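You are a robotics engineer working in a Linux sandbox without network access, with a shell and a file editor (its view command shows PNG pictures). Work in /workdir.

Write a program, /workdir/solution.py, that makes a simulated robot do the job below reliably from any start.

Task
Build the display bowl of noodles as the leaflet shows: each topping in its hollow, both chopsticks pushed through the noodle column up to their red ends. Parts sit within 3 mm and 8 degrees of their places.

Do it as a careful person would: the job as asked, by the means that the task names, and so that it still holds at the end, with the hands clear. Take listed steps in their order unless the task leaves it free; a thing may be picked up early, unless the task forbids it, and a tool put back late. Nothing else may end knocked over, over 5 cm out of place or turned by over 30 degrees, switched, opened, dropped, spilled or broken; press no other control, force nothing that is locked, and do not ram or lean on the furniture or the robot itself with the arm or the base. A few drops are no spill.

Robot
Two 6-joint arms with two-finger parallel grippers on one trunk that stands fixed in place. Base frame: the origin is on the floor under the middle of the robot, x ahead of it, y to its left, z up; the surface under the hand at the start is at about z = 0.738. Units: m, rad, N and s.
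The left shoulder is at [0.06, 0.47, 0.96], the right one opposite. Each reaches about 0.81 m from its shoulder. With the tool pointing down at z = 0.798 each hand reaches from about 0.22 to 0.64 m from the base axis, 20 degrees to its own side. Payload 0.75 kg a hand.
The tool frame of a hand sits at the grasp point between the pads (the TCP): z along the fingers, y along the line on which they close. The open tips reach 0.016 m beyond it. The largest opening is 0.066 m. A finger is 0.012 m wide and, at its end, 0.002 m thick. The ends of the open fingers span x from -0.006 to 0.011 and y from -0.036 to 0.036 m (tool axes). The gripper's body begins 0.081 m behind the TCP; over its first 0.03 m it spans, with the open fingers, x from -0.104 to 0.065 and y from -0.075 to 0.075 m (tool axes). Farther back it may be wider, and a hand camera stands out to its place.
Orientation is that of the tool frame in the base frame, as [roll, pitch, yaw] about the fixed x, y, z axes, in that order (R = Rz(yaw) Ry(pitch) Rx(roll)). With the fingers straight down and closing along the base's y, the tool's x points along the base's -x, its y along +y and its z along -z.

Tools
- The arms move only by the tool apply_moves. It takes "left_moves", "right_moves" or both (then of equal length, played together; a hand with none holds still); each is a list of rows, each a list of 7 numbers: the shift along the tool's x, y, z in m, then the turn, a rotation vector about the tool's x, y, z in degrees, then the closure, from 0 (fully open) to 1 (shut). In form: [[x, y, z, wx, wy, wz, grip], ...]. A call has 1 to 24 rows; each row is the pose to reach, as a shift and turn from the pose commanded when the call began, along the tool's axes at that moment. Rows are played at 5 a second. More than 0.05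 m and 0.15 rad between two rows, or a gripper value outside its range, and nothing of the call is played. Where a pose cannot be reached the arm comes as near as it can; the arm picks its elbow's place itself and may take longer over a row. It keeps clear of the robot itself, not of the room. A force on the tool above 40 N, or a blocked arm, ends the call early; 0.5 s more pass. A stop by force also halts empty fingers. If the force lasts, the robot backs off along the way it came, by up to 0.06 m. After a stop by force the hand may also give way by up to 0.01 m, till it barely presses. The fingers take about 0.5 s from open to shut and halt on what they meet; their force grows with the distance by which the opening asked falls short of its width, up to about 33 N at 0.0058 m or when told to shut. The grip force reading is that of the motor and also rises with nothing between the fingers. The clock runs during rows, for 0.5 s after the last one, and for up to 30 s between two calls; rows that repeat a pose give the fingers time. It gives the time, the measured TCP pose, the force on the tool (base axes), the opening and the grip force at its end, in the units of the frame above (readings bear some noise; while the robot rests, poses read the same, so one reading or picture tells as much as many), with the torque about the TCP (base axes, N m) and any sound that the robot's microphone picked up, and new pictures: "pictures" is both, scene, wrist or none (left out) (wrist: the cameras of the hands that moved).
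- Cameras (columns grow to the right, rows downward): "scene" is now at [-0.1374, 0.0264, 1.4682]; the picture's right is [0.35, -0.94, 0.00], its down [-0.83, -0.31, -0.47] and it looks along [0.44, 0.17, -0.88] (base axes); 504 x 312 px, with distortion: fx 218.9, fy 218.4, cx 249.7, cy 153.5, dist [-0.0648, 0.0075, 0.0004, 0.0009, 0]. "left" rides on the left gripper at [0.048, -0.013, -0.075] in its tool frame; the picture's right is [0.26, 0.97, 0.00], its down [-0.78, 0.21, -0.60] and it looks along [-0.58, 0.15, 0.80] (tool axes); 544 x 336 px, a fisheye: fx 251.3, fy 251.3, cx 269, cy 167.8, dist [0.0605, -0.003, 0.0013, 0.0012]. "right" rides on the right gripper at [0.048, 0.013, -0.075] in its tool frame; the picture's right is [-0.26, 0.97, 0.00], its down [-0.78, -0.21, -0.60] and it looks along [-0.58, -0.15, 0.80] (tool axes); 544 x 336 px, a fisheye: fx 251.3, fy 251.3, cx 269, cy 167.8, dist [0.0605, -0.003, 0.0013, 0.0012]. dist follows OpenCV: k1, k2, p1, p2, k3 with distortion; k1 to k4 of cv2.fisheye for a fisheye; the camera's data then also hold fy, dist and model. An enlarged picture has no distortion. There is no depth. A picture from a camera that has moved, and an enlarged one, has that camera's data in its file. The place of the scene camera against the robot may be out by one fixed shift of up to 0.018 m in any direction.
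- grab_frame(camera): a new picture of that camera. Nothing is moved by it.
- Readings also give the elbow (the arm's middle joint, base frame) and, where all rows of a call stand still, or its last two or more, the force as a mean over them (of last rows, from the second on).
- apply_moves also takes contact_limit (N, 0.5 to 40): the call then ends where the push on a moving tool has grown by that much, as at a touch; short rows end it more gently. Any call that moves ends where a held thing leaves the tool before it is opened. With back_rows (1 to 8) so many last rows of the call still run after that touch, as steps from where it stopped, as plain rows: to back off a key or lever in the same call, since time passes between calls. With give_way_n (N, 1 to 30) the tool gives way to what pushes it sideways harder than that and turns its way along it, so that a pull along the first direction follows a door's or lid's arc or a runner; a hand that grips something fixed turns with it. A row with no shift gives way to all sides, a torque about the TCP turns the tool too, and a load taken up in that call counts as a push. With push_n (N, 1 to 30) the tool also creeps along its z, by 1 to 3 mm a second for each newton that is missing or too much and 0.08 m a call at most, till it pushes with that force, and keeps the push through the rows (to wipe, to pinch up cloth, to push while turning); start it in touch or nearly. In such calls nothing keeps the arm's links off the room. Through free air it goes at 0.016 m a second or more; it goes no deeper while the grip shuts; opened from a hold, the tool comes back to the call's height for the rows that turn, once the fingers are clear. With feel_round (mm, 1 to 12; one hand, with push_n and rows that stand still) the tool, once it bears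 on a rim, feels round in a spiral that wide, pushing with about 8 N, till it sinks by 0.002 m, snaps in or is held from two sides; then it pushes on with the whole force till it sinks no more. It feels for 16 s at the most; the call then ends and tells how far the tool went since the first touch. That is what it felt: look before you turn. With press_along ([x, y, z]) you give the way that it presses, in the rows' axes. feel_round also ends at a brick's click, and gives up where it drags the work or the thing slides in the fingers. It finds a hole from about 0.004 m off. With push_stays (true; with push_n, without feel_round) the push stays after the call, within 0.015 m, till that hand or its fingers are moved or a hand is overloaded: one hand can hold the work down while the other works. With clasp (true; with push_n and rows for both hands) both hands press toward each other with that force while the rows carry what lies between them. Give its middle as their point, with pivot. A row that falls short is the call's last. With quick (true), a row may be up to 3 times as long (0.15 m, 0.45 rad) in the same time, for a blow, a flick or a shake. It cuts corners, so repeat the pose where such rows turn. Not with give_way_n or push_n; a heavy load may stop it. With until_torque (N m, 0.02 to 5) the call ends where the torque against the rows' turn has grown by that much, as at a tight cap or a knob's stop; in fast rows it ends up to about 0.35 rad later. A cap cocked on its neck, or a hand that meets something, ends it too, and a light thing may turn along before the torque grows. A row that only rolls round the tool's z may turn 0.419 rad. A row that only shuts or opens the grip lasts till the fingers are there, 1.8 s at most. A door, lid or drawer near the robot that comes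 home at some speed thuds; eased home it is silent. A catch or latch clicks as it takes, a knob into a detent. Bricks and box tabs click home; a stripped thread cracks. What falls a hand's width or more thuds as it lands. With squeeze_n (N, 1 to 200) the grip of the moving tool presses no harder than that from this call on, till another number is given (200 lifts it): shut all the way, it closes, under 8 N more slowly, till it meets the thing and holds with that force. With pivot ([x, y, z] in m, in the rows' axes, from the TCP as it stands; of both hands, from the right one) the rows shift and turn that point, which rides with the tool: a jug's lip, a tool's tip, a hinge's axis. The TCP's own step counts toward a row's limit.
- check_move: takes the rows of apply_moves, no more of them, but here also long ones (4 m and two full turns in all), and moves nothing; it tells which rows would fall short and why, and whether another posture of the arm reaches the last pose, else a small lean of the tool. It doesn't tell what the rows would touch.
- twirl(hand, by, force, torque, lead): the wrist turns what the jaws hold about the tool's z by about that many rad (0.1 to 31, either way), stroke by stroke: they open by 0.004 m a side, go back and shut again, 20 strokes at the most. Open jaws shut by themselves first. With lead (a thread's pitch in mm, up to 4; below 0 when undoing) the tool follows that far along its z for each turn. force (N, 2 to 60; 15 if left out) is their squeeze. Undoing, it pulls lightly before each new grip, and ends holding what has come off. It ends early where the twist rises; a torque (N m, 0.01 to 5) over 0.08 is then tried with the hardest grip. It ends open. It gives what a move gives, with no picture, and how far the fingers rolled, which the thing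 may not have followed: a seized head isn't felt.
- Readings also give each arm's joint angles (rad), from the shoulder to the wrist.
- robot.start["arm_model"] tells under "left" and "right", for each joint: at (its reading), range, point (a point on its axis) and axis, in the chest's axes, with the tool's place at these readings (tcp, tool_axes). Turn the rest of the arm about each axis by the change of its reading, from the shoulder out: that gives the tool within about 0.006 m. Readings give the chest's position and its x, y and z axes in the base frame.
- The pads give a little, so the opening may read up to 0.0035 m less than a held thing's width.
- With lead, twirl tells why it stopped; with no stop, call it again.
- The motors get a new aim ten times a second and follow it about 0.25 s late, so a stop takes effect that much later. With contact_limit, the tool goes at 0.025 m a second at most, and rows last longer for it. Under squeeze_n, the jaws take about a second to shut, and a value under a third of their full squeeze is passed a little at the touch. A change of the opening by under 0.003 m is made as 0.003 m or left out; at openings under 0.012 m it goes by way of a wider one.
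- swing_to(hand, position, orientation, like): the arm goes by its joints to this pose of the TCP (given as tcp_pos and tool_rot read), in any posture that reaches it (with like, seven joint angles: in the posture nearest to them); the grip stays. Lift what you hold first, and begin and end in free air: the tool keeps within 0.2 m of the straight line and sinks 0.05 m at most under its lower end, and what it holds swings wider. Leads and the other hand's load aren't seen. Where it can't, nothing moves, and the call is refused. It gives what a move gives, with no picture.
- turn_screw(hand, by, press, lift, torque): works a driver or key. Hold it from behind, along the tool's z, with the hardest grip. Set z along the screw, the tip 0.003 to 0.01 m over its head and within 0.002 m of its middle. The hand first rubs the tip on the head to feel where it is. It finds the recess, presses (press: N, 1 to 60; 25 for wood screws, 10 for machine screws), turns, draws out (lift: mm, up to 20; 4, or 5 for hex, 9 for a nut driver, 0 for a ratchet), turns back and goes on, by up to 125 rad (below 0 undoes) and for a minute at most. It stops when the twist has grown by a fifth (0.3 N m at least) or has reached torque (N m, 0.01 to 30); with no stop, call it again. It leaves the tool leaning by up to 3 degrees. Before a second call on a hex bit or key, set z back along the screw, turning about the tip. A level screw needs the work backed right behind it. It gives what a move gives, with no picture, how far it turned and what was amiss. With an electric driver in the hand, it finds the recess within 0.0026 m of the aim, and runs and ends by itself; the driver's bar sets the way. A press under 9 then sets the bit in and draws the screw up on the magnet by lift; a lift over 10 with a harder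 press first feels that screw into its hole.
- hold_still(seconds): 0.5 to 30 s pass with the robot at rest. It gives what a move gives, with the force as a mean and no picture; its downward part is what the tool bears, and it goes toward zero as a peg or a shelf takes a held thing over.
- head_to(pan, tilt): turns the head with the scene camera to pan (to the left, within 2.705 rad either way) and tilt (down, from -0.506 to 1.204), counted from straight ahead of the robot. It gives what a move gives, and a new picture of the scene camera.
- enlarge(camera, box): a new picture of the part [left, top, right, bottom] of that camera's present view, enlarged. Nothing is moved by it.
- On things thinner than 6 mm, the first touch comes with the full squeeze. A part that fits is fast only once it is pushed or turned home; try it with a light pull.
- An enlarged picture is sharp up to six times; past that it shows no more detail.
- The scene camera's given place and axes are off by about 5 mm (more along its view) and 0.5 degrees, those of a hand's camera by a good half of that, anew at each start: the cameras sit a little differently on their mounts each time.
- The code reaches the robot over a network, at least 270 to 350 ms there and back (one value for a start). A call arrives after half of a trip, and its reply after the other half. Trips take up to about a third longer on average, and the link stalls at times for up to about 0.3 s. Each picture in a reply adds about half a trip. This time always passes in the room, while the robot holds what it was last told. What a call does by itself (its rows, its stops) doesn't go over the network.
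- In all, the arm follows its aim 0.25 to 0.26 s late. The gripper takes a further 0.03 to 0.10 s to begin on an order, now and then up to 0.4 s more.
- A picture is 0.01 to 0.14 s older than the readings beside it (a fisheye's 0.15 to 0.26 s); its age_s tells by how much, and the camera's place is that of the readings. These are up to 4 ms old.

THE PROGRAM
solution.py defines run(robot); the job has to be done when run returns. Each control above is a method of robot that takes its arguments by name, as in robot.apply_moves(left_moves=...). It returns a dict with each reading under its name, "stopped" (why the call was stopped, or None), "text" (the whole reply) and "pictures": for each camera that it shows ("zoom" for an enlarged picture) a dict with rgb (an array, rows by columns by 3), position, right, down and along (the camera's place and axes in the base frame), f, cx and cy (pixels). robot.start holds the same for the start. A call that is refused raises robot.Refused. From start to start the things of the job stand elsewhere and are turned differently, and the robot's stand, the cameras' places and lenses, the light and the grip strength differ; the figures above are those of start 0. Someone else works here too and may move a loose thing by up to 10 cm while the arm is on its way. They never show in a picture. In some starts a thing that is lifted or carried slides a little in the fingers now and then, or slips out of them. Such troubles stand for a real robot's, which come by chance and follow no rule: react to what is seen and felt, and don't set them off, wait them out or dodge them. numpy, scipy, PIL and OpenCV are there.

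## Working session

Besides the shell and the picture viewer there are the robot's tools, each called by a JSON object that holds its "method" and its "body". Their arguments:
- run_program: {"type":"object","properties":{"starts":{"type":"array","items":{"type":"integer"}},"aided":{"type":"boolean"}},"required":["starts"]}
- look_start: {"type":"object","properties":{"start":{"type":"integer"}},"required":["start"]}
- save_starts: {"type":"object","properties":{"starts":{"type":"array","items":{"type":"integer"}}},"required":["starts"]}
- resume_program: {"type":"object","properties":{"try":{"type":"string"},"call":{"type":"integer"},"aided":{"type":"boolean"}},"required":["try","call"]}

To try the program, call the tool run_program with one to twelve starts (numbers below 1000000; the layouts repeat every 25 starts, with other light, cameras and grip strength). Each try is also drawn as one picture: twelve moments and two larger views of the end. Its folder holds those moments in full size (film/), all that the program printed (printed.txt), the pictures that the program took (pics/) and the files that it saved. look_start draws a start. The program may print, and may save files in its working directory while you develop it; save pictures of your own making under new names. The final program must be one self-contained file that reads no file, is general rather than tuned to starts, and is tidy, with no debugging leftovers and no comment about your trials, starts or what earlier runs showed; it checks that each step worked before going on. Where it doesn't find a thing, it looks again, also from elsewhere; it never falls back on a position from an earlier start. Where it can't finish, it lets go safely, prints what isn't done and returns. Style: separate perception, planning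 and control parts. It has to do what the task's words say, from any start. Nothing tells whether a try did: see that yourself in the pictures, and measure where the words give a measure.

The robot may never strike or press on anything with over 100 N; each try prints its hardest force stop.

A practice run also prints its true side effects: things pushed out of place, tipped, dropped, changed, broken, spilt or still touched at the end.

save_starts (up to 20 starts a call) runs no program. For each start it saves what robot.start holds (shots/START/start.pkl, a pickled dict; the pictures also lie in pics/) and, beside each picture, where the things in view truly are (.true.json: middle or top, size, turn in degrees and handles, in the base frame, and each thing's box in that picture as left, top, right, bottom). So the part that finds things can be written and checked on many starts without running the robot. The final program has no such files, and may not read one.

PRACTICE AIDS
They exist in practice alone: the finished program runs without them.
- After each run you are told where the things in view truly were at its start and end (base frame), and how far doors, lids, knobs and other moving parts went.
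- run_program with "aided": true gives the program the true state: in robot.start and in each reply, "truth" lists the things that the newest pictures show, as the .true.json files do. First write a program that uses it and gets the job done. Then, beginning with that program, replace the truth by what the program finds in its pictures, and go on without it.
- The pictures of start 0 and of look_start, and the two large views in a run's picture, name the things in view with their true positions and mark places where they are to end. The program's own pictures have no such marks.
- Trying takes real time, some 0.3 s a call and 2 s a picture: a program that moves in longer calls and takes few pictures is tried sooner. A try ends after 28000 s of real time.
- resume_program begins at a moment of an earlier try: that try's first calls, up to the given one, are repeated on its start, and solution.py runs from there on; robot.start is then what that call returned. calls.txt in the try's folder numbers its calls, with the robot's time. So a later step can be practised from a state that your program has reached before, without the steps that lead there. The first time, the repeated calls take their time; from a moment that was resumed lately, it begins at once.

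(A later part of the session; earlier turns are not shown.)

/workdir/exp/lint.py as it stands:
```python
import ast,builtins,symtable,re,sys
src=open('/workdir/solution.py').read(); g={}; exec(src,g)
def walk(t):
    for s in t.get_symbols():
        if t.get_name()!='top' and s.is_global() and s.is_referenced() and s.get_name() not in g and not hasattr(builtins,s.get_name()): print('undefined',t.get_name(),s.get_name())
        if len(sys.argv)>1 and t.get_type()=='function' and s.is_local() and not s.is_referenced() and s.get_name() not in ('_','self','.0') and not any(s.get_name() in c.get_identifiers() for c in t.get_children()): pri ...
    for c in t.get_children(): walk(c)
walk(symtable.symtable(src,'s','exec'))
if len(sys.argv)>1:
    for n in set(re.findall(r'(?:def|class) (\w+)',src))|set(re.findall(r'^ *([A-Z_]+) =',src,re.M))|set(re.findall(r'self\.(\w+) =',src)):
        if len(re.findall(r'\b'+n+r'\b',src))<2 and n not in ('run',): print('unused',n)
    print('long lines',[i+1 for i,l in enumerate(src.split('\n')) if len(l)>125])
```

View /tmp/m.png

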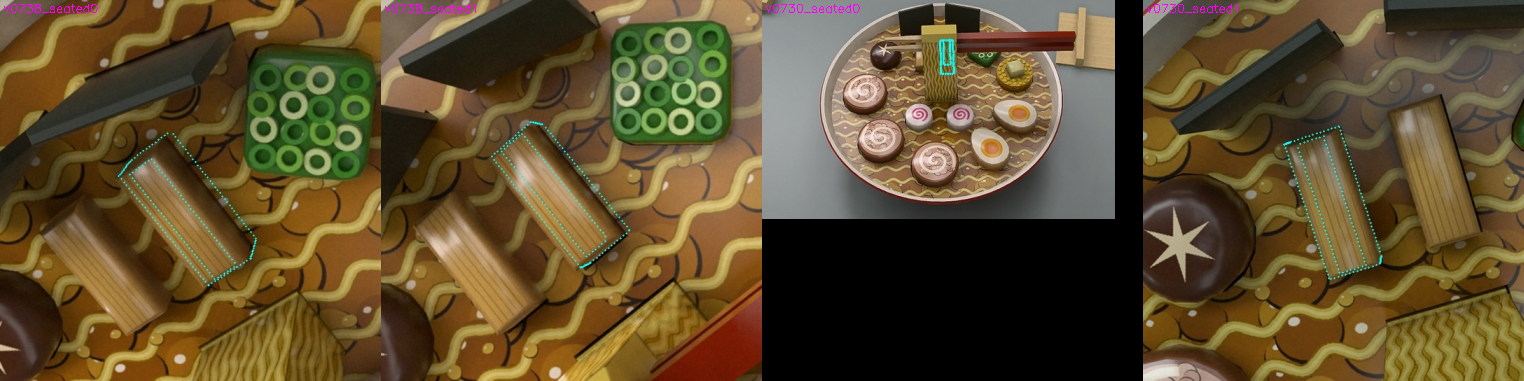

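```bash
cd /workdir && ls src && wc -l src/* && grep -n "def confirm" -A45 src/55_hands.py && grep -n "def unless" -B3 -A14 src/*.py && grep -n "def find_askew" -A32 src/38_eyes.py && grep -n "def find_seated" -A32 src/38_eyes.py && grep -n "def holds" -A16 src/*.py
```

```text
00_head.py
10_geometry.py
15_shape.py
20_kit.py
25_kinematics.py
26_hand.py
28_scene.py
30_view.py
32_edges.py
34_bowl.py
36_table.py
37_fallen.py
38_eyes.py
39_calibration.py
40_room.py
42_transfers.py
44_strokes.py
46_entries.py
50_arm.py
55_hands.py
60_job.py
90_run.py
    24 src/00_head.py
   193 src/10_geometry.py
    49 src/15_shape.py
   245 src/20_kit.py
    70 src/25_kinematics.py
    49 src/26_hand.py
   147 src/28_scene.py
   111 src/30_view.py
   142 src/32_edges.py
   160 src/34_bowl.py
   254 src/36_table.py
   142 src/37_fallen.py
   258 src/38_eyes.py
    77 src/39_calibration.py
   136 src/40_room.py
   331 src/42_transfers.py
    89 src/44_strokes.py
    52 src/46_entries.py
   158 src/50_arm.py
   419 src/55_hands.py
   155 src/60_job.py
    14 src/90_run.py
  3275 total
292:    def confirm(self, seat, home):
293-        """Looks from two sides whether a part sits in its hollow; notes how it sits or else where it lies."""
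294-        scene, arm = self.scene, self.arm
295-        thing = Thing(seat.kind, home)
296-        scene.seated.pop(seat, None)
297-        scene.loose.append(thing)
298-        views = [self.look_in_bowl(thing)]
299-        self.travel(second_viewpoint(arm.model, table_relief(scene, 10 * MM), arm.tool, thing.middle), 8 * MM)
300-        views.append(self.look_in_bowl(thing))
301-        fit = find_seated(views, seat, home, scene.screen(thing)).unless(find_askew(views, thing, scene.screen(thing)))
302-        thing.pose = fit.pose
303-        if fit.support < 0.45 or not seat.holds(inverse(home) @ fit.pose):
304-            raise Trouble(f'the {seat.kind.name} does not sit in its hollow')
305-        scene.loose.remove(thing)
306-        scene.seated[seat] = inverse(scene.bowl) @ fit.pose
307-
308-    def watch_column(self, seat):
309-        """The head's view of the column and a chopstick, and the column's pose in it."""
310-        arm, scene = self.arm, self.scene
311-        sticks = [Thing(CHOPSTICK, self.part)] if self.held else []
312-        column, hand = scene.host_of(seat), fingers(arm.opening) + hand_body(self.side)
313-        points = [bounds(COLUMN.shape, column, 8 * MM), bounds(CHOPSTICK.shape, column @ seat.home, 12 * MM)]
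314-        view = self.head.look(np.vstack(points), [(solid, arm.tool) for solid in hand])
315-        if not self.head.track_bowl(view, scene, scene.bowl, 15 * MM, sticks):
316-            raise Trouble('the bowl is not where it was')
317-        scene.seated[SOCKET] = inverse(scene.bowl) @ find_column(view, scene, sticks)
318-        return view, scene.host_of(seat)
319-
320-    def look_at_hole(self, seat):
321-        """Finds the held chopstick and its hole, which the fingers hide from the hand's camera but not from the head.
322-
323-        Gives the column's home and its pose, both as the hand has them.
324-        """
325-        near = self.look_at_held()
326-        bowl = self.bowl_in(near, [Thing(CHOPSTICK, self.part)])
327-        far, column = self.watch_column(seat)
328-        change = bowl @ inverse(self.scene.bowl)
329-        far.pose = change @ far.pose
330-        self.find_held([near, far])
331-        return bowl @ SOCKET.home, change @ column
332-
333-    def probe(self, seat, home, attempt):
334-        """Tries to bring the held chopstick's tip into its hole."""
335-        arm, tip = self.arm, moved(self.held.pose, seat.lead)
336-        before, inside, lower = (self.carrying(home @ pose) for pose in probing_poses(seat, attempt))
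337-        for goal, slack in ((before, 1.5 * MM), (inside, 1 * MM)):
--
376:    def confirm_threaded(self, seat):
377-        """Looks whether a chopstick is in up to its red end; notes how it sits or else where it lies."""
378-        scene = self.scene
379-        view, column = self.watch_column(seat)
380-        scene.seated.pop(seat, None)
381-        fit = find_threaded(view, scene, column @ seat.home)
382-        if fit.support < 0.45:
383-            scene.lost[CHOPSTICK] = fit.pose[:3, 3]
384-            raise Trouble('the chopstick is not in the column')
385-        if seat.depth_of(inverse(column) @ fit.pose) < seat.depth - 1.3 * MM:
386-            scene.loose.append(Thing(CHOPSTICK, fit.pose))
387-            raise Trouble('the chopstick is not in up to its red end')
388-        scene.seated[seat] = inverse(scene.bowl) @ fit.pose
389-
390-    def check_seats(self):
391-        """Looks whether the parts still sit in their places: with the head, and in doubt with a hand."""
392-        scene = self.scene
393-        self.park()
394-        view = self.head.find_bowl(scene)
395-        for seat in [seat for seat in SEATS if seat in scene.seated]:
396-            if seat.kind is CHOPSTICK:
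397-                self.park()
398-                self.confirm_threaded(seat)
399-            elif not shows_seated(view, scene, seat):
400-                home = scene.host_of(seat) @ seat.home
401-                for _ in self.tour(moved(home, seat.kind.shape.middle)):
402-                    self.confirm(seat, home @ seat.turn_of(inverse(home) @ scene.bowl @ scene.seated[seat]))
403-
404-    def drag(self, stroke):
405-        """Takes the bowl by its rim and draws it along a stroke."""
406-        self.use(stroke.side)
407-        arm, tools = self.arm, stroke.poses @ stroke.tool
408-        arm.open_to(RIM_OPENING)
409-        self.travel(shifted(tools[0], UP * 35 * MM))
410-        if not arm.lower_to(tools[0]):
411-            raise Trouble('the fingers met something at the rim')
412-        arm.shut()
413-        if abs(arm.opening - RIM_WIDTH) > 5 * MM:
414-            raise Trouble('the fingers did not get the rim')
415-        self.scene.move_bowl(stroke.poses[-1])
416-        arm.line(tools[1:], 0.45, free=False)
417-        arm.relax()
418-        arm.open_to(RIM_OPENING)
419-        arm.line([shifted(arm.tool, UP * 35 * MM)])
src/32_edges.py-8-    pose: np.ndarray
src/32_edges.py-9-    support: float
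src/32_edges.py-10-
src/32_edges.py:11:    def unless(self, rival):
src/32_edges.py-12-        """This fit, unless a rival is clearly better."""
src/32_edges.py-13-        return rival if rival.support > self.support + 0.05 else self
src/32_edges.py-14-
src/32_edges.py-15-
src/32_edges.py-16-def shown_points(view, shape, pose, count=220, hidden=None):
src/32_edges.py-17-    """Points on the lines of a shape that a view shows, with the lines' directions."""
src/32_edges.py-18-    eye = moved(inverse(pose), view.eye)
src/32_edges.py-19-    lines = shape.lines(eye)
src/32_edges.py-20-    sizes = length(lines[:, 1] - lines[:, 0])
src/32_edges.py-21-    ends = np.cumsum(sizes)
src/32_edges.py-22-    for crowd in (3, 30):
src/32_edges.py-23-        run = (np.arange(count * crowd) + 0.5) * ends[-1] / (count * crowd)
src/32_edges.py-24-        line = np.searchsorted(ends, run)
src/32_edges.py-25-        along = unit(lines[line, 1] - lines[line, 0])
89:def find_askew(views, thing, hidden):
90-    """The fit of a thing that may lie tilted and a little off, from two views or more."""
91-    shape, middle = thing.kind.shape, pose_of(thing.kind.shape.middle)
92-    step = min(3 * MM / shape.radius, 8 * DEG)
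93-    starts = [turned_in_place(thing.kind, thing.pose, tilt) for tilt in shift_grid(2 * step, step, FLAT_AXES)]
94-    leeway = np.r_[np.full(3, 5 * MM), np.full(3, 5 * DEG)]
95-    shifts = shift_grid(7 * MM, 1 * MM, np.eye(3))
96-    return search_edges(views, shape, starts, shifts, 0.8 * MM, leeway, hidden, pivot=middle)
97-
98-
99-class Head:
100-    """Looks over the table with the head camera, which stays where it is first turned."""
101-    ASPECT = 126 / 78
102-    BOWL_LEEWAY = np.r_[50 * MM, 50 * MM, 0.5 * MM, 0.1 * DEG, 0.1 * DEG, 10 * DEG]
103-
104-    def __init__(self, robot):
105-        self.robot, self.lens = robot, robot.start['pictures']['scene']
106-        self.pose = None
107-        self.noodles = None
108-
109-    def whole(self):
110-        return View(self.robot.grab_frame(camera='scene')['pictures']['scene'], self.pose)
111-
112-    def enlarged(self, box):
113-        return self.robot.enlarge(camera='scene', box=box)['pictures']['zoom']
114-
115-    def look(self, points, solids=()):
116-        """An enlarged view of points, past the solids of a hand."""
117-        box = box_around(View(self.lens, self.pose), points, self.ASPECT, 60)
118-        blockers = [Hull(moved(inverse(self.pose) @ pose, solid.corners)) for solid, pose in solids]
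119-        return View(self.enlarged(box), self.pose, blockers)
120-
121-    def first_look(self):
37:def find_seated(views, seat, home, hidden):
38-    """The fit of a part within the play of its seat."""
39-    rocking = seat.rocking
40-    tilts = shift_grid(rocking, rocking / 3, FLAT_AXES) if rocking > 1 * DEG else np.zeros((1, 3))
41-    starts = [home @ pose_of(rotation=turn(tilt)) for tilt in tilts]
42-    leeway = np.r_[np.full(3, 0.5 * MM), rocking / 2, rocking / 2, 2 * DEG]
43-    shifts = shift_grid(1 * MM, 0.5 * MM, FLAT_AXES)
44-    return search_edges(views, seat.kind.shape, starts, shifts, 0.5 * MM, leeway, hidden)
45-
46-
47-def shows_seated(view, scene, seat):
48-    """Whether a view shows a part where it was seated."""
49-    thing = Thing(seat.kind, scene.bowl @ scene.seated[seat])
50-    others = replace(scene, seated={each: pose for each, pose in scene.seated.items() if each is not seat})
51-    return find_seated([view], seat, thing.pose, others.screen(thing)).support > 0.45
52-
53-
54-def find_column(view, scene, things=()):
55-    """The pose of the column, which leans in its socket when it is pushed; its light cap tells its top lines apart."""
56-    def fit(tilts):
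57-        leeway = np.r_[np.full(3, 0.5 * MM), np.full(3, 1 * DEG)]
58-        return search_edges([view], COLUMN.shape, [home @ leaning(COLUMN, tilt) for tilt in tilts],
59-                            shift_grid(0.5 * MM, 0.5 * MM, FLAT_AXES), 0.6 * MM, leeway, hidden)
60-
61-    def merit(found):
62-        cap = view.colours(view.project(moved(found.pose, COLUMN_CAP))[None], rough=True)[0, :, :2].mean(1)
63-        return found.support + 0.3 * np.log(np.percentile(cap, 20) + 30)
64-
65-    home = scene.bowl @ SOCKET.home
66-    others = [thing for thing in scene.in_bowl() + list(things) if thing.kind is not COLUMN]
67-    solids = [(BOWL_SOLIDS[0], scene.bowl)] + solids_of(others)
68-    hidden = in_the_way(solids, home[:3, 3], COLUMN.height)
69-    tilts = shift_grid(6 * DEG, 0.5 * DEG, FLAT_AXES)
src/20_kit.py:186:    def holds(self, pose):
src/20_kit.py-187-        """Whether a part at a pose about its home is all the way in."""
src/20_kit.py-188-        return length(pose[:2, 3]) < (self.play + 2) * MM and pose[2, 3] < 1.4 * MM
src/20_kit.py-189-
src/20_kit.py-190-    @property
src/20_kit.py-191-    def outline(self):
src/20_kit.py-192-        return moved(self.mouth, at_height(grown(self.kind.outline, self.play), 0) * MM)[:, :2] / MM
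src/20_kit.py-193-
src/20_kit.py-194-
src/20_kit.py-195-def leaning(kind, tilt):
src/20_kit.py-196-    """The pose of a part that is tilted by a rotation vector and still stands on the floor."""
src/20_kit.py-197-    return pose_of(-UP * (kind.shape.corners @ turn(tilt)[2]).min(), turn(tilt))
src/20_kit.py-198-
src/20_kit.py-199-
src/20_kit.py-200-def lying(kind, tilt):
src/20_kit.py-201-    """The same with the part's middle over the origin."""
src/20_kit.py-202-    pose = leaning(kind, tilt)
--
src/42_transfers.py:56:def holds_of(kind):
src/42_transfers.py-57-    holds = []
src/42_transfers.py-58-    for direction, half_turn, pitch in itertools.product(kind.grips, (0, np.pi), np.arange(-180, 180, 10) * DEG):
src/42_transfers.py-59-        across, by_its_ends = heading(direction), kind in (EGG, BAMBOO, SEAWEED) and direction == 0
src/42_transfers.py-60-        point = np.array([kind.grip_at[0], 0, kind.grip_at[1]])
src/42_transfers.py-61-        if kind in TOPPINGS:
src/42_transfers.py-62-            point[2] = point[2] + 4 * MM * abs(np.sin(pitch)) if np.cos(pitch) > STEEPEST else kind.height / 2
src/42_transfers.py-63-        elif by_its_ends:
src/42_transfers.py-64-            point[2] += 23 * MM
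src/42_transfers.py-65-        spans = kind.outline @ across[:2] * MM
src/42_transfers.py-66-        point += across * ((spans.min() + spans.max()) / 2 - point @ across)
src/42_transfers.py-67-        rotation = about(2, direction + half_turn - np.pi / 2) @ about(1, np.pi + pitch)
src/42_transfers.py-68-        cost = by_its_ends * (8.0 if kind is SEAWEED else 1.5)
src/42_transfers.py-69-        holds.append(Hold(pose_of(point, rotation) @ pose_of(-PAD), np.ptp(spans), cost))
src/42_transfers.py-70-    return holds
src/42_transfers.py-71-
src/42_transfers.py-72-
```

```bash
cd /workdir && cat src/60_job.py src/90_run.py
```

```text
# ======================================================================================
# The job
# ======================================================================================

class Job:
    """Goes through the leaflet's steps, and sorts out what goes wrong on the way."""
    PATIENCE = 9

    def __init__(self, robot):
        self.hands = Hands(robot)
        self.scene = self.hands.scene
        self.in_doubt = True
        self.charts = []
        self.bowl_brought_to = None

    def planner(self):
        return Planner(self.scene, self.hands.models)

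    def build(self):
        for side in SIDES:
            self.persist(self.hands.calibrate, side)
        for _ in range(3 * len(SEATS)):
            if self.persist(self.advance):
                return
        raise Trouble('the parts do not stay in their places')

    def persist(self, action, *arguments):
        """Tries an action until it works, and takes stock after each trouble."""
        for left in reversed(range(self.PATIENCE)):
            try:
                if self.in_doubt:
                    self.take_stock()
                return action(*arguments)
            except Trouble as trouble:
                if not left:
                    raise
                print(f'Looking again: {trouble}.')
                self.scene.mishaps.append(self.hands.arm.tool)
                self.in_doubt = True

    def take_stock(self):
        self.hands.free()
        self.charts = [self.hands.head.survey(self.scene)]
        self.in_doubt = False

    def advance(self):
        """Takes the next step or, with none left, checks all parts; tells whether the job is done."""
        scene = self.scene
        if self.charts and SOCKET in scene.seated:
            self.hands.check_seats()
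        self.search()
        if not scene.open_seats():
            self.hands.check_seats()
            return True
        if self.bowl_brought_to is None or apart(scene.bowl, self.bowl_brought_to, NOODLE_RADIUS) > 25 * MM:
            self.bowl_brought_to = None if self.bring_bowl() else scene.bowl
        if self.bowl_brought_to is not None and not self.take_stray():
            seat = next_seat(scene, self.hands.models)
            if seat is SOCKET:
                self.hands.check_seats()
            self.fill(seat)
        return False

    def search(self):
        """Once stock is taken, looks from near at what may be a missing part, and where the head could not see."""
        scene, hands = self.scene, self.hands
        for _ in range(40 if self.charts else 0):
            self.settle_doubts()
            kinds = [kind for kind in KINDS if scene.missing(kind) > 0]
            if not kinds:
                break
            score, suspect = likeliest_suspect(self.charts, scene, hands.head.noodles, kinds)
            chance, spot = likeliest_unseen(scene, kinds)
            if max(score, chance) < 0.1:
                break
            if score > chance:
                hands.examine(suspect)
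            else:
                self.charts[1:] = hands.inspect(spot)
        self.charts = []

    def settle_doubts(self):
        scene = self.scene
        while scene.doubtful:
            thing = scene.doubtful[0]
            if thing in scene.loose:
                scene.lost.setdefault(thing.kind, thing.middle)
                self.hands.examine(thing)
            del scene.doubtful[0]

    def take_stray(self):
        """Takes a part to its place, or else aside, that lies astray in the bowl, is cramped or cramps one.

        Tells whether it did.
        """
        scene, planner = self.scene, self.planner()
        cramped = [thing for thing in scene.loose if thing in scene.cramped]
        cramping = [each for part in cramped for each in blockers(scene, planner.models, part)]
        for thing in scene.strays() + cramped + cramping:
            for seats in ([seat for seat in scene.due_seats() if seat.kind is thing.kind], []):
                for way in planner.transfers(thing, seats)[:1]:
                    self.bowl_brought_to = None
                    self.move(way, seats)
                    return True
        return False

    def bring_bowl(self):
        """Clears a part from the bowl's way, or else draws the bowl a stroke nearer; tells whether it did either."""
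        scene, hands = self.scene, self.hands
        goal = bowl_goal(scene)
        if bowl_misses(scene.bowl, goal) < 1:
            return False
        for thing in in_bowls_way(scene, goal):
            for way in self.planner().transfers(thing, [])[:1]:
                self.move(way, [])
                return True
        stroke = next_stroke(scene, hands.models, goal)
        if stroke:
            hands.drag(stroke)
            hands.park()
            hands.head.find_bowl(scene)
        return stroke is not None

    def fill(self, seat):
        scene = self.scene
        for _ in range(6):
            ways = self.planner().ways_to(seat)
            if not ways:
                parts = [thing for thing in scene.loose if thing.kind is seat.kind]
                scene.doubtful += [thing for thing in parts if scene.cramped.count(thing) > 1]
                scene.cramped, scene.cleared, self.bowl_brought_to = scene.cramped + parts, [], None
                why = 'cannot be taken as it lies' if parts else 'is not to be found'
                raise Trouble(f'the {seat.kind.name} {why}')
            self.move(min(ways, key=lambda way: way.cost), [seat])
            if seat in scene.seated:
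                return
        raise Trouble(f'no hold of the {seat.kind.name} suits its place')

    def move(self, transfer, seats):
        """Carries out a transfer, which is planned anew once the hand has seen the part from near."""
        hands = self.hands
        hands.approach(transfer)
        ways = self.planner().transfers(transfer.thing, seats, [transfer.side])
        if not ways:
            raise Trouble(f'the {transfer.thing.kind.name} cannot be taken as it lies')
        back = inverse(hands.arm.tool)
        transfer = min(ways, key=lambda way: way.cost + length(turn_vector(back @ way.grasp)))
        hands.pick(transfer)
        if transfer.seat is None:
            hands.put_down(transfer.goal)
            self.settle_doubts()
        elif transfer.seat.kind is CHOPSTICK:
            hands.thread(transfer.seat)
        else:
            hands.insert(transfer.seat, transfer.goal)
def run(robot):
    job = None
    try:
        job = Job(robot)
        job.build()
        print('Done: all parts sit in their places.')
    except (Trouble, robot.Refused) as trouble:
        left = ', '.join(seat.kind.name for seat in (job.scene.open_seats() if job else SEATS))
        print(f'Stopped: {trouble}.')
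        print(f'Not done: {left or "the last check"}.')
    finally:
        if job:
            with suppress(Trouble):
                job.hands.free()
```

```bash
cd /workdir && ls; ls exp | tr '\n' ' '; cat build_exp.sh; ls exp/x4* ; cat exp/x4.py | head -150
```

```text
__pycache__
build_exp.sh
exp
final_035.py
mont.py
pics
runs
shots
solution.py
src
src_027
src_034
src_036
src_040
src_042
src_pre030
start0
L arm7.pkl armfit.py ba.py ba7.pkl bowl10.pkl bowlmap.png carve.py d10.py dev.py devlib.py drop.py e1.py e2.py e3.py e4.py e5.py e6.py fallen.pkl flips.pkl fr.py geo.py geo2.py guesses.pkl holl.pkl kin0.py lag.pkl lag.py lag2.py lag3.py lay.py lay2.py layouts.pkl lg.py lib.py lint.py mklay.py mkmodels.py mock.py models.pkl mos.pkl rec.py replay.py resume.txt rim.pkl s1.py s2.py s3.py s4.py s5.py s6.py s7.py scenes.pkl sfit.py shape.py show.py sim.py sub.py suspects.pkl t_b2.py t_b3.py t_body.py t_body2.py t_bowl.py t_c1.py t_c2.py t_c3.py t_c4.py t_c5.py t_c6.py t_c7.py t_d0.py t_d1.py t_d10.py t_d11.py t_d2.py t_d3.py t_d4.py t_d5.py t_d6.py t_d7.py t_d8.py t_d9.py t_f0.py t_f1.py t_f2.py t_h1.py t_h2.py t_h3.py t_k.py t_m1.py t_m2.py t_mem.py t_p1.py t_p2.py t_p3.py t_p4.py t_q1.py t_q2.py t_q3.py t_q4.py t_q5.py t_q6.py t_q7.py t_r1.py t_r2.py t_r3.py t_r4.py t_r5.py t_r6.py t_s0.py t_s1.py t_s10.py t_s11.py t_s12.py t_s13.py t_s2.py t_s20.py t_s21.py t_s3.py t_s4.py t_s5.py t_s6.py t_s7.py t_s8.py t_s9.py top.py tr.sh vis0.py x1.py x10.py x11.py x12.py x13.py x14.py x2.py x3.py x4.py x5.py x6.py x7.py x8.py x9.py #!/bin/sh
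cd /workdir; python3 - "$1" <<'PY'
import glob,sys
fs=sorted(glob.glob('src/[0-9]*.py'))+(['exp/dev.py','exp/%s.py'%sys.argv[1]] if sys.argv[1] else [])
open('solution.py','w').write('\n\n\n'.join(open(f).read().strip('\n') for f in fs)+'\n')
PY
python3 -c "exec(open('solution.py').read())"
python3 exp/lint.py
exp/x4.py
def experiment(robot):
    final_run(robot)
```

```bash
cd /workdir && sed -n 1,292p src/55_hands.py
```

```text
# ======================================================================================
# Control: both hands, guided by their cameras
# ======================================================================================

STILL_BOWL_ERROR = [0.6 * MM] * 3 + [0.2 * DEG] * 3
BOWL_ERROR = [2 * MM, 2 * MM, 0.6 * MM, 0.2 * DEG, 0.2 * DEG, 1 * DEG]
PART_ERROR = [2 * MM, 2 * MM, 2 * MM, 1.5 * DEG, 1.5 * DEG, 1e3]


class Hands:
    """Takes, puts down and seats parts, and keeps the scene and the arms' models up to date."""

    def __init__(self, robot):
        self.arms = {side: Arm(robot, side) for side in SIDES}
        self.models = {side: arm.model for side, arm in self.arms.items()}
        self.eyes = {side: HandEye(robot, arm) for side, arm in self.arms.items()}
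        self.head = Head(robot)
        self.scene = self.head.first_look()
        self.calibration = Calibration(self.models, self.head.pose[:3, 3])
        self.side = SIDES[0]
        self.held = self.hold = self.origin = None

    @property
    def arm(self):
        return self.arms[self.side]

    @property
    def eye(self):
        return self.eyes[self.side]

    @property
    def part(self):
        """The pose of the held part."""
        return self.arm.tool @ self.held.pose

    def carrying(self, pose):
        """The tool's pose at which the held part has a pose."""
        return pose @ inverse(self.held.pose)

    def has_room(self, pose):
        """Whether the hand, as the part now sits in it, is clear of all things with the part at a pose."""
        relief = Relief(self.scene.solids(), self.scene.table, pose[:3, 3], 0.28, 4 * MM, 2 * MM)
        return relief.lift(self.carrying(pose), hand_points(self.side, round(self.arm.opening / MM))) < 1 * MM

    def use(self, side):
        """Goes on with a hand, once the other one is out of the way."""
        if side != self.side:
            self.park()
        self.side = side

    def park(self):
        if not self.arm.parked:
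            self.travel(park_pose(self.side), 25 * MM)
            self.arm.parked = True

    def travel(self, goal, margin=14 * MM):
        """Takes the hand over all obstacles to a goal."""
        arm, size = self.arm, round(self.arm.opening / MM)
        points = [hand_points(self.side, size), fingertip_points(size)[::5]]
        if self.held is not None:
            points.append(moved(self.held.pose, self.held.kind.shape.skin))
        relief = table_relief(self.scene, margin)
        arm.follow(travel_path(arm.model, arm.joints, goal, relief, np.vstack(points), margin + 10 * MM))

    def calibrate(self, side):
        """Looks at the bowl from several sides to learn an arm's errors."""
        self.use(side)
        self.calibration.forget(side)
        eye, scene, bowl = self.eye, self.scene, self.scene.bowl
        fingers_found, sightings = False, 0
        for goal in varied_viewpoints(self.arm.model, table_relief(scene, 35 * MM), bowl[:3, 3], 8):
            self.travel(goal, 45 * MM)
            fingers_found = fingers_found or eye.find_fingers()
            view = eye.look(moved(bowl, at_height(ring(NOODLE_RADIUS), 0)))
            fit = eye.find_bowl(view, self.head.noodles, scene, 25 * MM if sightings else 45 * MM)
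            if fit is None:
                continue
            self.sight(view, fit.pose, bowl, STILL_BOWL_ERROR)
            sightings += 1
            if fingers_found and sightings >= 4 and length((fit.pose - bowl)[:3, 3]) < 5 * MM:
                break
        else:
            raise Trouble(f'the {side} camera does not show the bowl and the fingers')
        self.park()
        self.head.find_bowl(scene)
        if apart(bowl, scene.bowl, NOODLE_RADIUS) > 2 * MM:
            raise Trouble('the bowl has moved')

    def sight(self, view, seen, known, error):
        """Lets a sighting improve the arm's model; gives what was seen as the new model has it."""
        sighting = self.eye.sighting(view, seen, known, error)
        self.calibration.add(sighting)
        view.pose = self.arm.model.camera(sighting.joints)
        return view.pose @ sighting.in_camera

    def tour(self, target, count=1):
        """Brings the hand that sees a target best to so many viewpoints, one by one."""
        side, tools = viewpoints_around(self.models, table_relief(self.scene, 25 * MM), target, count)
        for tool in tools:
            self.use(side)
            self.arm.open_to(FULL_OPENING)
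            self.travel(tool, 30 * MM)
            yield self.eye

    def inspect(self, target):
        """Looks from near what lies on the table around an unseen spot; gives the charts of it."""
        scene, charts = self.scene, []
        for view in [eye.look(target + at_height(ring(0.13), 0)) for eye in self.tour(target)]:
            with suppress(Trouble):
                charts.append(TableMap(view, scene.table, scene.top, scene.solids(), from_near=True))
                update_scene(scene, charts[-1])
        shown = np.any([chart.shows(scene.unseen, scene.solids()) for chart in charts], 0)
        scene.unseen = scene.unseen[length(scene.unseen - target) > np.where(shown, PATCH_RADIUS, 25 * MM)]
        return charts

    def examine(self, suspect):
        """Looks from three sides whether a part is where it is suspected, and how it lies."""
        scene, reach = self.scene, min(suspect.kind.shape.radius, 45 * MM) + 30 * MM
        scene.loose = [thing for thing in scene.loose if thing is not suspect] + [suspect]
        around = np.vstack([bounds(suspect.kind.shape, suspect.pose, 20 * MM),
                            suspect.middle + at_height(ring(reach), 0)])
        views = [eye.look(around) for eye in self.tour(suspect.middle, 3)]
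        fit = find_fallen(views, suspect, scene) if views else Fit(suspect.pose, 0.0)
        if fit.support > 0.55:
            sunk = scene.table - Thing(suspect.kind, fit.pose).corners[:, 2].min()
            suspect.pose = shifted(fit.pose, UP * max(sunk, 0))
        else:
            scene.loose.remove(suspect)
            scene.cleared.append(suspect)

    def approach(self, transfer):
        """Brings a hand over a part and finds exactly how the part lies."""
        self.use(transfer.side)
        thing = transfer.thing
        self.arm.open_to(transfer.opening)
        self.travel(shifted(transfer.grasp, transfer.way * thing.hover))
        view = self.eye.look(bounds(thing.kind.shape, thing.pose, 14 * MM))
        fit = self.eye.find_lying(view, thing, self.scene, 16 * MM)
        if fit.support < 0.5:
            self.scene.doubtful.append(thing)
            raise Trouble(f'the {thing.kind.name} is not where it was')
        seen = self.sight(view, fit.pose @ thing.level, pose_of(thing.middle), PART_ERROR)
        thing.pose = shifted(seen, UP * (thing.middle[2] - seen[2, 3]) / 2) @ inverse(thing.level)
        if not thing.leans:
            thing.pose = thing.turned(lean_of(thing.pose))

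    def pick(self, transfer):
        """Takes hold of the part that the hand is over."""
        arm, scene, thing, grasp = self.arm, self.scene, transfer.thing, transfer.grasp
        above = shifted(grasp, transfer.way * (thing.hover - 12 * MM))
        arm.open_to(transfer.opening)
        if length(turn_vector(grasp @ inverse(arm.tool))) > 15 * DEG:
            self.travel(above)
        arm.settle(above, PAD, 2 * MM, 15 * MM)
        floor = Relief(scene.solids([thing]), scene.table, grasp[:3, 3], 0.07, 1 * MM, 0)
        lift = np.clip(floor.lift(grasp, fingertip_points(round(transfer.opening / MM))) - 1 * MM, 0, 4 * MM)
        if not arm.lower_to(shifted(grasp, UP * lift), transfer.way):
            raise Trouble(f'the fingers met something at the {thing.kind.name}')
        short = (inverse(grasp) @ arm.tool)[:3, 3] * [1, 0, 1]
        arm.shut()
        if not transfer.hold.is_met_by(arm.opening):
            raise Trouble(f'the fingers did not get the {thing.kind.name}')
        scene.loose.remove(thing)
        self.held = Thing(thing.kind, inverse(transfer.hold.tool @ pose_of(short)))
        self.hold, self.origin = transfer.hold, thing.pose @ transfer.bank

    def look_at_held(self, *around):
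        """A view of the part in the fingers, and of some points around it."""
        kind = self.held.kind
        near = np.minimum(kind.shape.corners, [kind.grip_at[0] + 50 * MM, np.inf, kind.grip_at[1] + 12 * MM])
        corners = box_corners(near.min(0) - 5 * MM, near.max(0) + 5 * MM)
        return self.eye.look(np.vstack([moved(self.part, corners), *around]))

    def find_held(self, views):
        """Notes how the part sits in the fingers."""
        part = Thing(self.held.kind, self.part)
        fit = self.eye.find_held(views, part.kind, part.pose, 4 * MM, self.scene.screen(part))
        if fit.support < 0.35:
            raise Trouble(f'the {part.kind.name} does not show in the fingers')
        self.held.pose = inverse(self.arm.tool) @ fit.pose

    def bowl_in(self, view, things):
        """The bowl's pose as a view of the hand's camera, or else a wider one, shows it past some things."""
        fit = self.eye.find_bowl(view, self.head.noodles, self.scene, 3.5 * MM, things, True)
        if fit is None:
            view = self.eye.look(moved(self.scene.bowl, at_height(ring(NOODLE_RADIUS), 0)))
        for reach in (3.5 * MM, 10 * MM, 30 * MM):
            fit = fit or self.eye.find_bowl(view, self.head.noodles, self.scene, reach, things, True)
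        if fit is None:
            raise Trouble('the bowl is not where it was')
        return fit.pose

    def surface_around(self, pose):
        return np.r_[pose[:2, 3], self.scene.bowl[2, 3]] + at_height(ring(55 * MM), 0)

    def let_go(self):
        """Opens the fingers and lifts them clear; gives the part as it was left."""
        arm = self.arm
        arm.relax()
        thing, self.held = Thing(self.held.kind, self.part), None
        arm.open_to(release_opening(arm.opening + 1 * MM))
        arm.line([shifted(arm.tool, way_out(arm.tool) * (thing.hover - 5 * MM))])
        return thing

    def put_down(self, goal):
        """Sets the held part down; one that may have turned in the fingers is still to be looked at."""
        self.travel(self.carrying(shifted(goal, UP * 20 * MM)))
        if self.hold.is_steady:
            with suppress(Trouble):
                self.find_held([self.look_at_held()])
        if not self.has_room(goal):
            self.held.pose = inverse(self.hold.tool)
        self.arm.settle(self.carrying(shifted(goal, UP * 16 * MM)), self.held.pose[:3, 3], 1 * MM, 3 * MM, 3)
        self.arm.line([self.carrying(shifted(goal, UP * z * MM)) for z in (6, -3)], 0.2, free=False)
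        thing = self.let_go()
        thing.pose = shifted(goal, (thing.pose - goal)[:3, 3] * [1, 1, 0])
        self.scene.loose.append(thing)
        if not self.hold.is_steady:
            self.scene.doubtful.append(thing)

    def free(self):
        """Puts back what the hand still holds, and parks it with its fingers open."""
        arm = self.arm
        arm.relax()
        if self.held and arm.opening > 1.5 * MM:
            with suppress(Trouble):
                self.put_down(self.origin)
        if self.held:
            self.scene.lost[self.held.kind], self.held = self.part[:3, 3], None
        if arm.grip == 1:
            arm.open_to(release_opening(arm.opening + 4 * MM))
        self.park()

    def look_at_hollow(self, seat):
        """Finds the held part and the bowl under it; gives the pose of the hollow's mouth."""
        scene = self.scene
        view = self.look_at_held(self.surface_around(self.part))
        self.find_held([view])
        bowl = self.bowl_in(view, [Thing(seat.kind, self.part)])
        if apart(bowl, scene.bowl, NOODLE_RADIUS) < 3 * MM:
            bowl = self.sight(view, bowl, scene.bowl, BOWL_ERROR)
        else:
            scene.move_bowl(bowl)
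        return replace(scene, bowl=bowl).host_of(seat) @ seat.mouth

    def feel_edge(self, mouth):
        """Sets the held part on its hollow's edge; gives the mouth, moved along the line of sight to that height."""
        arm, edge = self.arm, mouth @ pose_of(np.array([3.5, 3.5, 0]) * MM)
        arm.line([self.carrying(shifted(edge, UP * 7 * MM))], 0.3)
        arm.press([self.carrying(shifted(edge, UP * z * MM)) for z in (4, 1, -1.5, -3.5, -3.5)])
        height, sight = (self.part - mouth)[2, 3], (arm.model.camera(arm.joints) - self.part)[:3, 3]
        arm.line([self.carrying(shifted(edge, UP * 8 * MM))], 0.3)
        return shifted(mouth, sight / max(sight[2], 0.6 * length(sight)) * np.clip(height, -1 * MM, 4 * MM))

    def enter(self, seat, mouth, attempt):
        """Tries to work the held part into a hollow's mouth; tells whether it sank."""
        arm = self.arm
        outward = unit((mouth[:3, 3] - SHOULDER[self.side]) * [1, 1, 0]) @ mouth[:3, :3]
        first, *others = [self.carrying(mouth @ pose) for pose in entry_poses(seat, outward, attempt)]
        arm.line([first], 0.3)
        arm.settle(first, self.held.pose[:3, 3], 0.8 * MM, 1.5 * MM, 3)
        arm.press(others)
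        return (inverse(mouth) @ self.part)[2, 3] < (-2.5 if attempt else -3.8) * MM

    def insert(self, seat, goal):
        """Puts the held part into its hollow, and lets go."""
        arm = self.arm
        turned = inverse(self.scene.host_of(seat) @ seat.home) @ goal
        self.travel(self.carrying(shifted(goal, UP * (seat.depth + 22 * MM))))
        for attempt in range(6):
            mouth = self.look_at_hollow(seat) @ turned
            if not self.has_room(self.scene.host_of(seat) @ seat.home @ turned):
                raise Trouble(f'the {seat.kind.name} has turned in the fingers')
            if attempt:
                mouth = self.feel_edge(mouth)
            if self.enter(seat, mouth, attempt):
                break
            arm.line([shifted(arm.tool, UP * 12 * MM)])
        else:
            raise Trouble(f'the {seat.kind.name} does not go in')
        if seat.depth > 6 * MM:
            arm.line([self.carrying(mouth @ pose_of(-UP * (seat.depth + 5 * MM)))], 0.1, free=False)
        self.let_go()
        self.confirm(seat, self.scene.host_of(seat) @ seat.home @ turned)

    def look_in_bowl(self, thing):
        """A view of a thing in the bowl, with the camera placed by the noodles that it shows."""
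        view = self.eye.look(np.vstack([bounds(thing.kind.shape, thing.pose, 5 * MM), self.surface_around(thing.pose)]))
        view.pose = self.scene.bowl @ inverse(self.bowl_in(view, [])) @ view.pose
        return view

    def confirm(self, seat, home):
```

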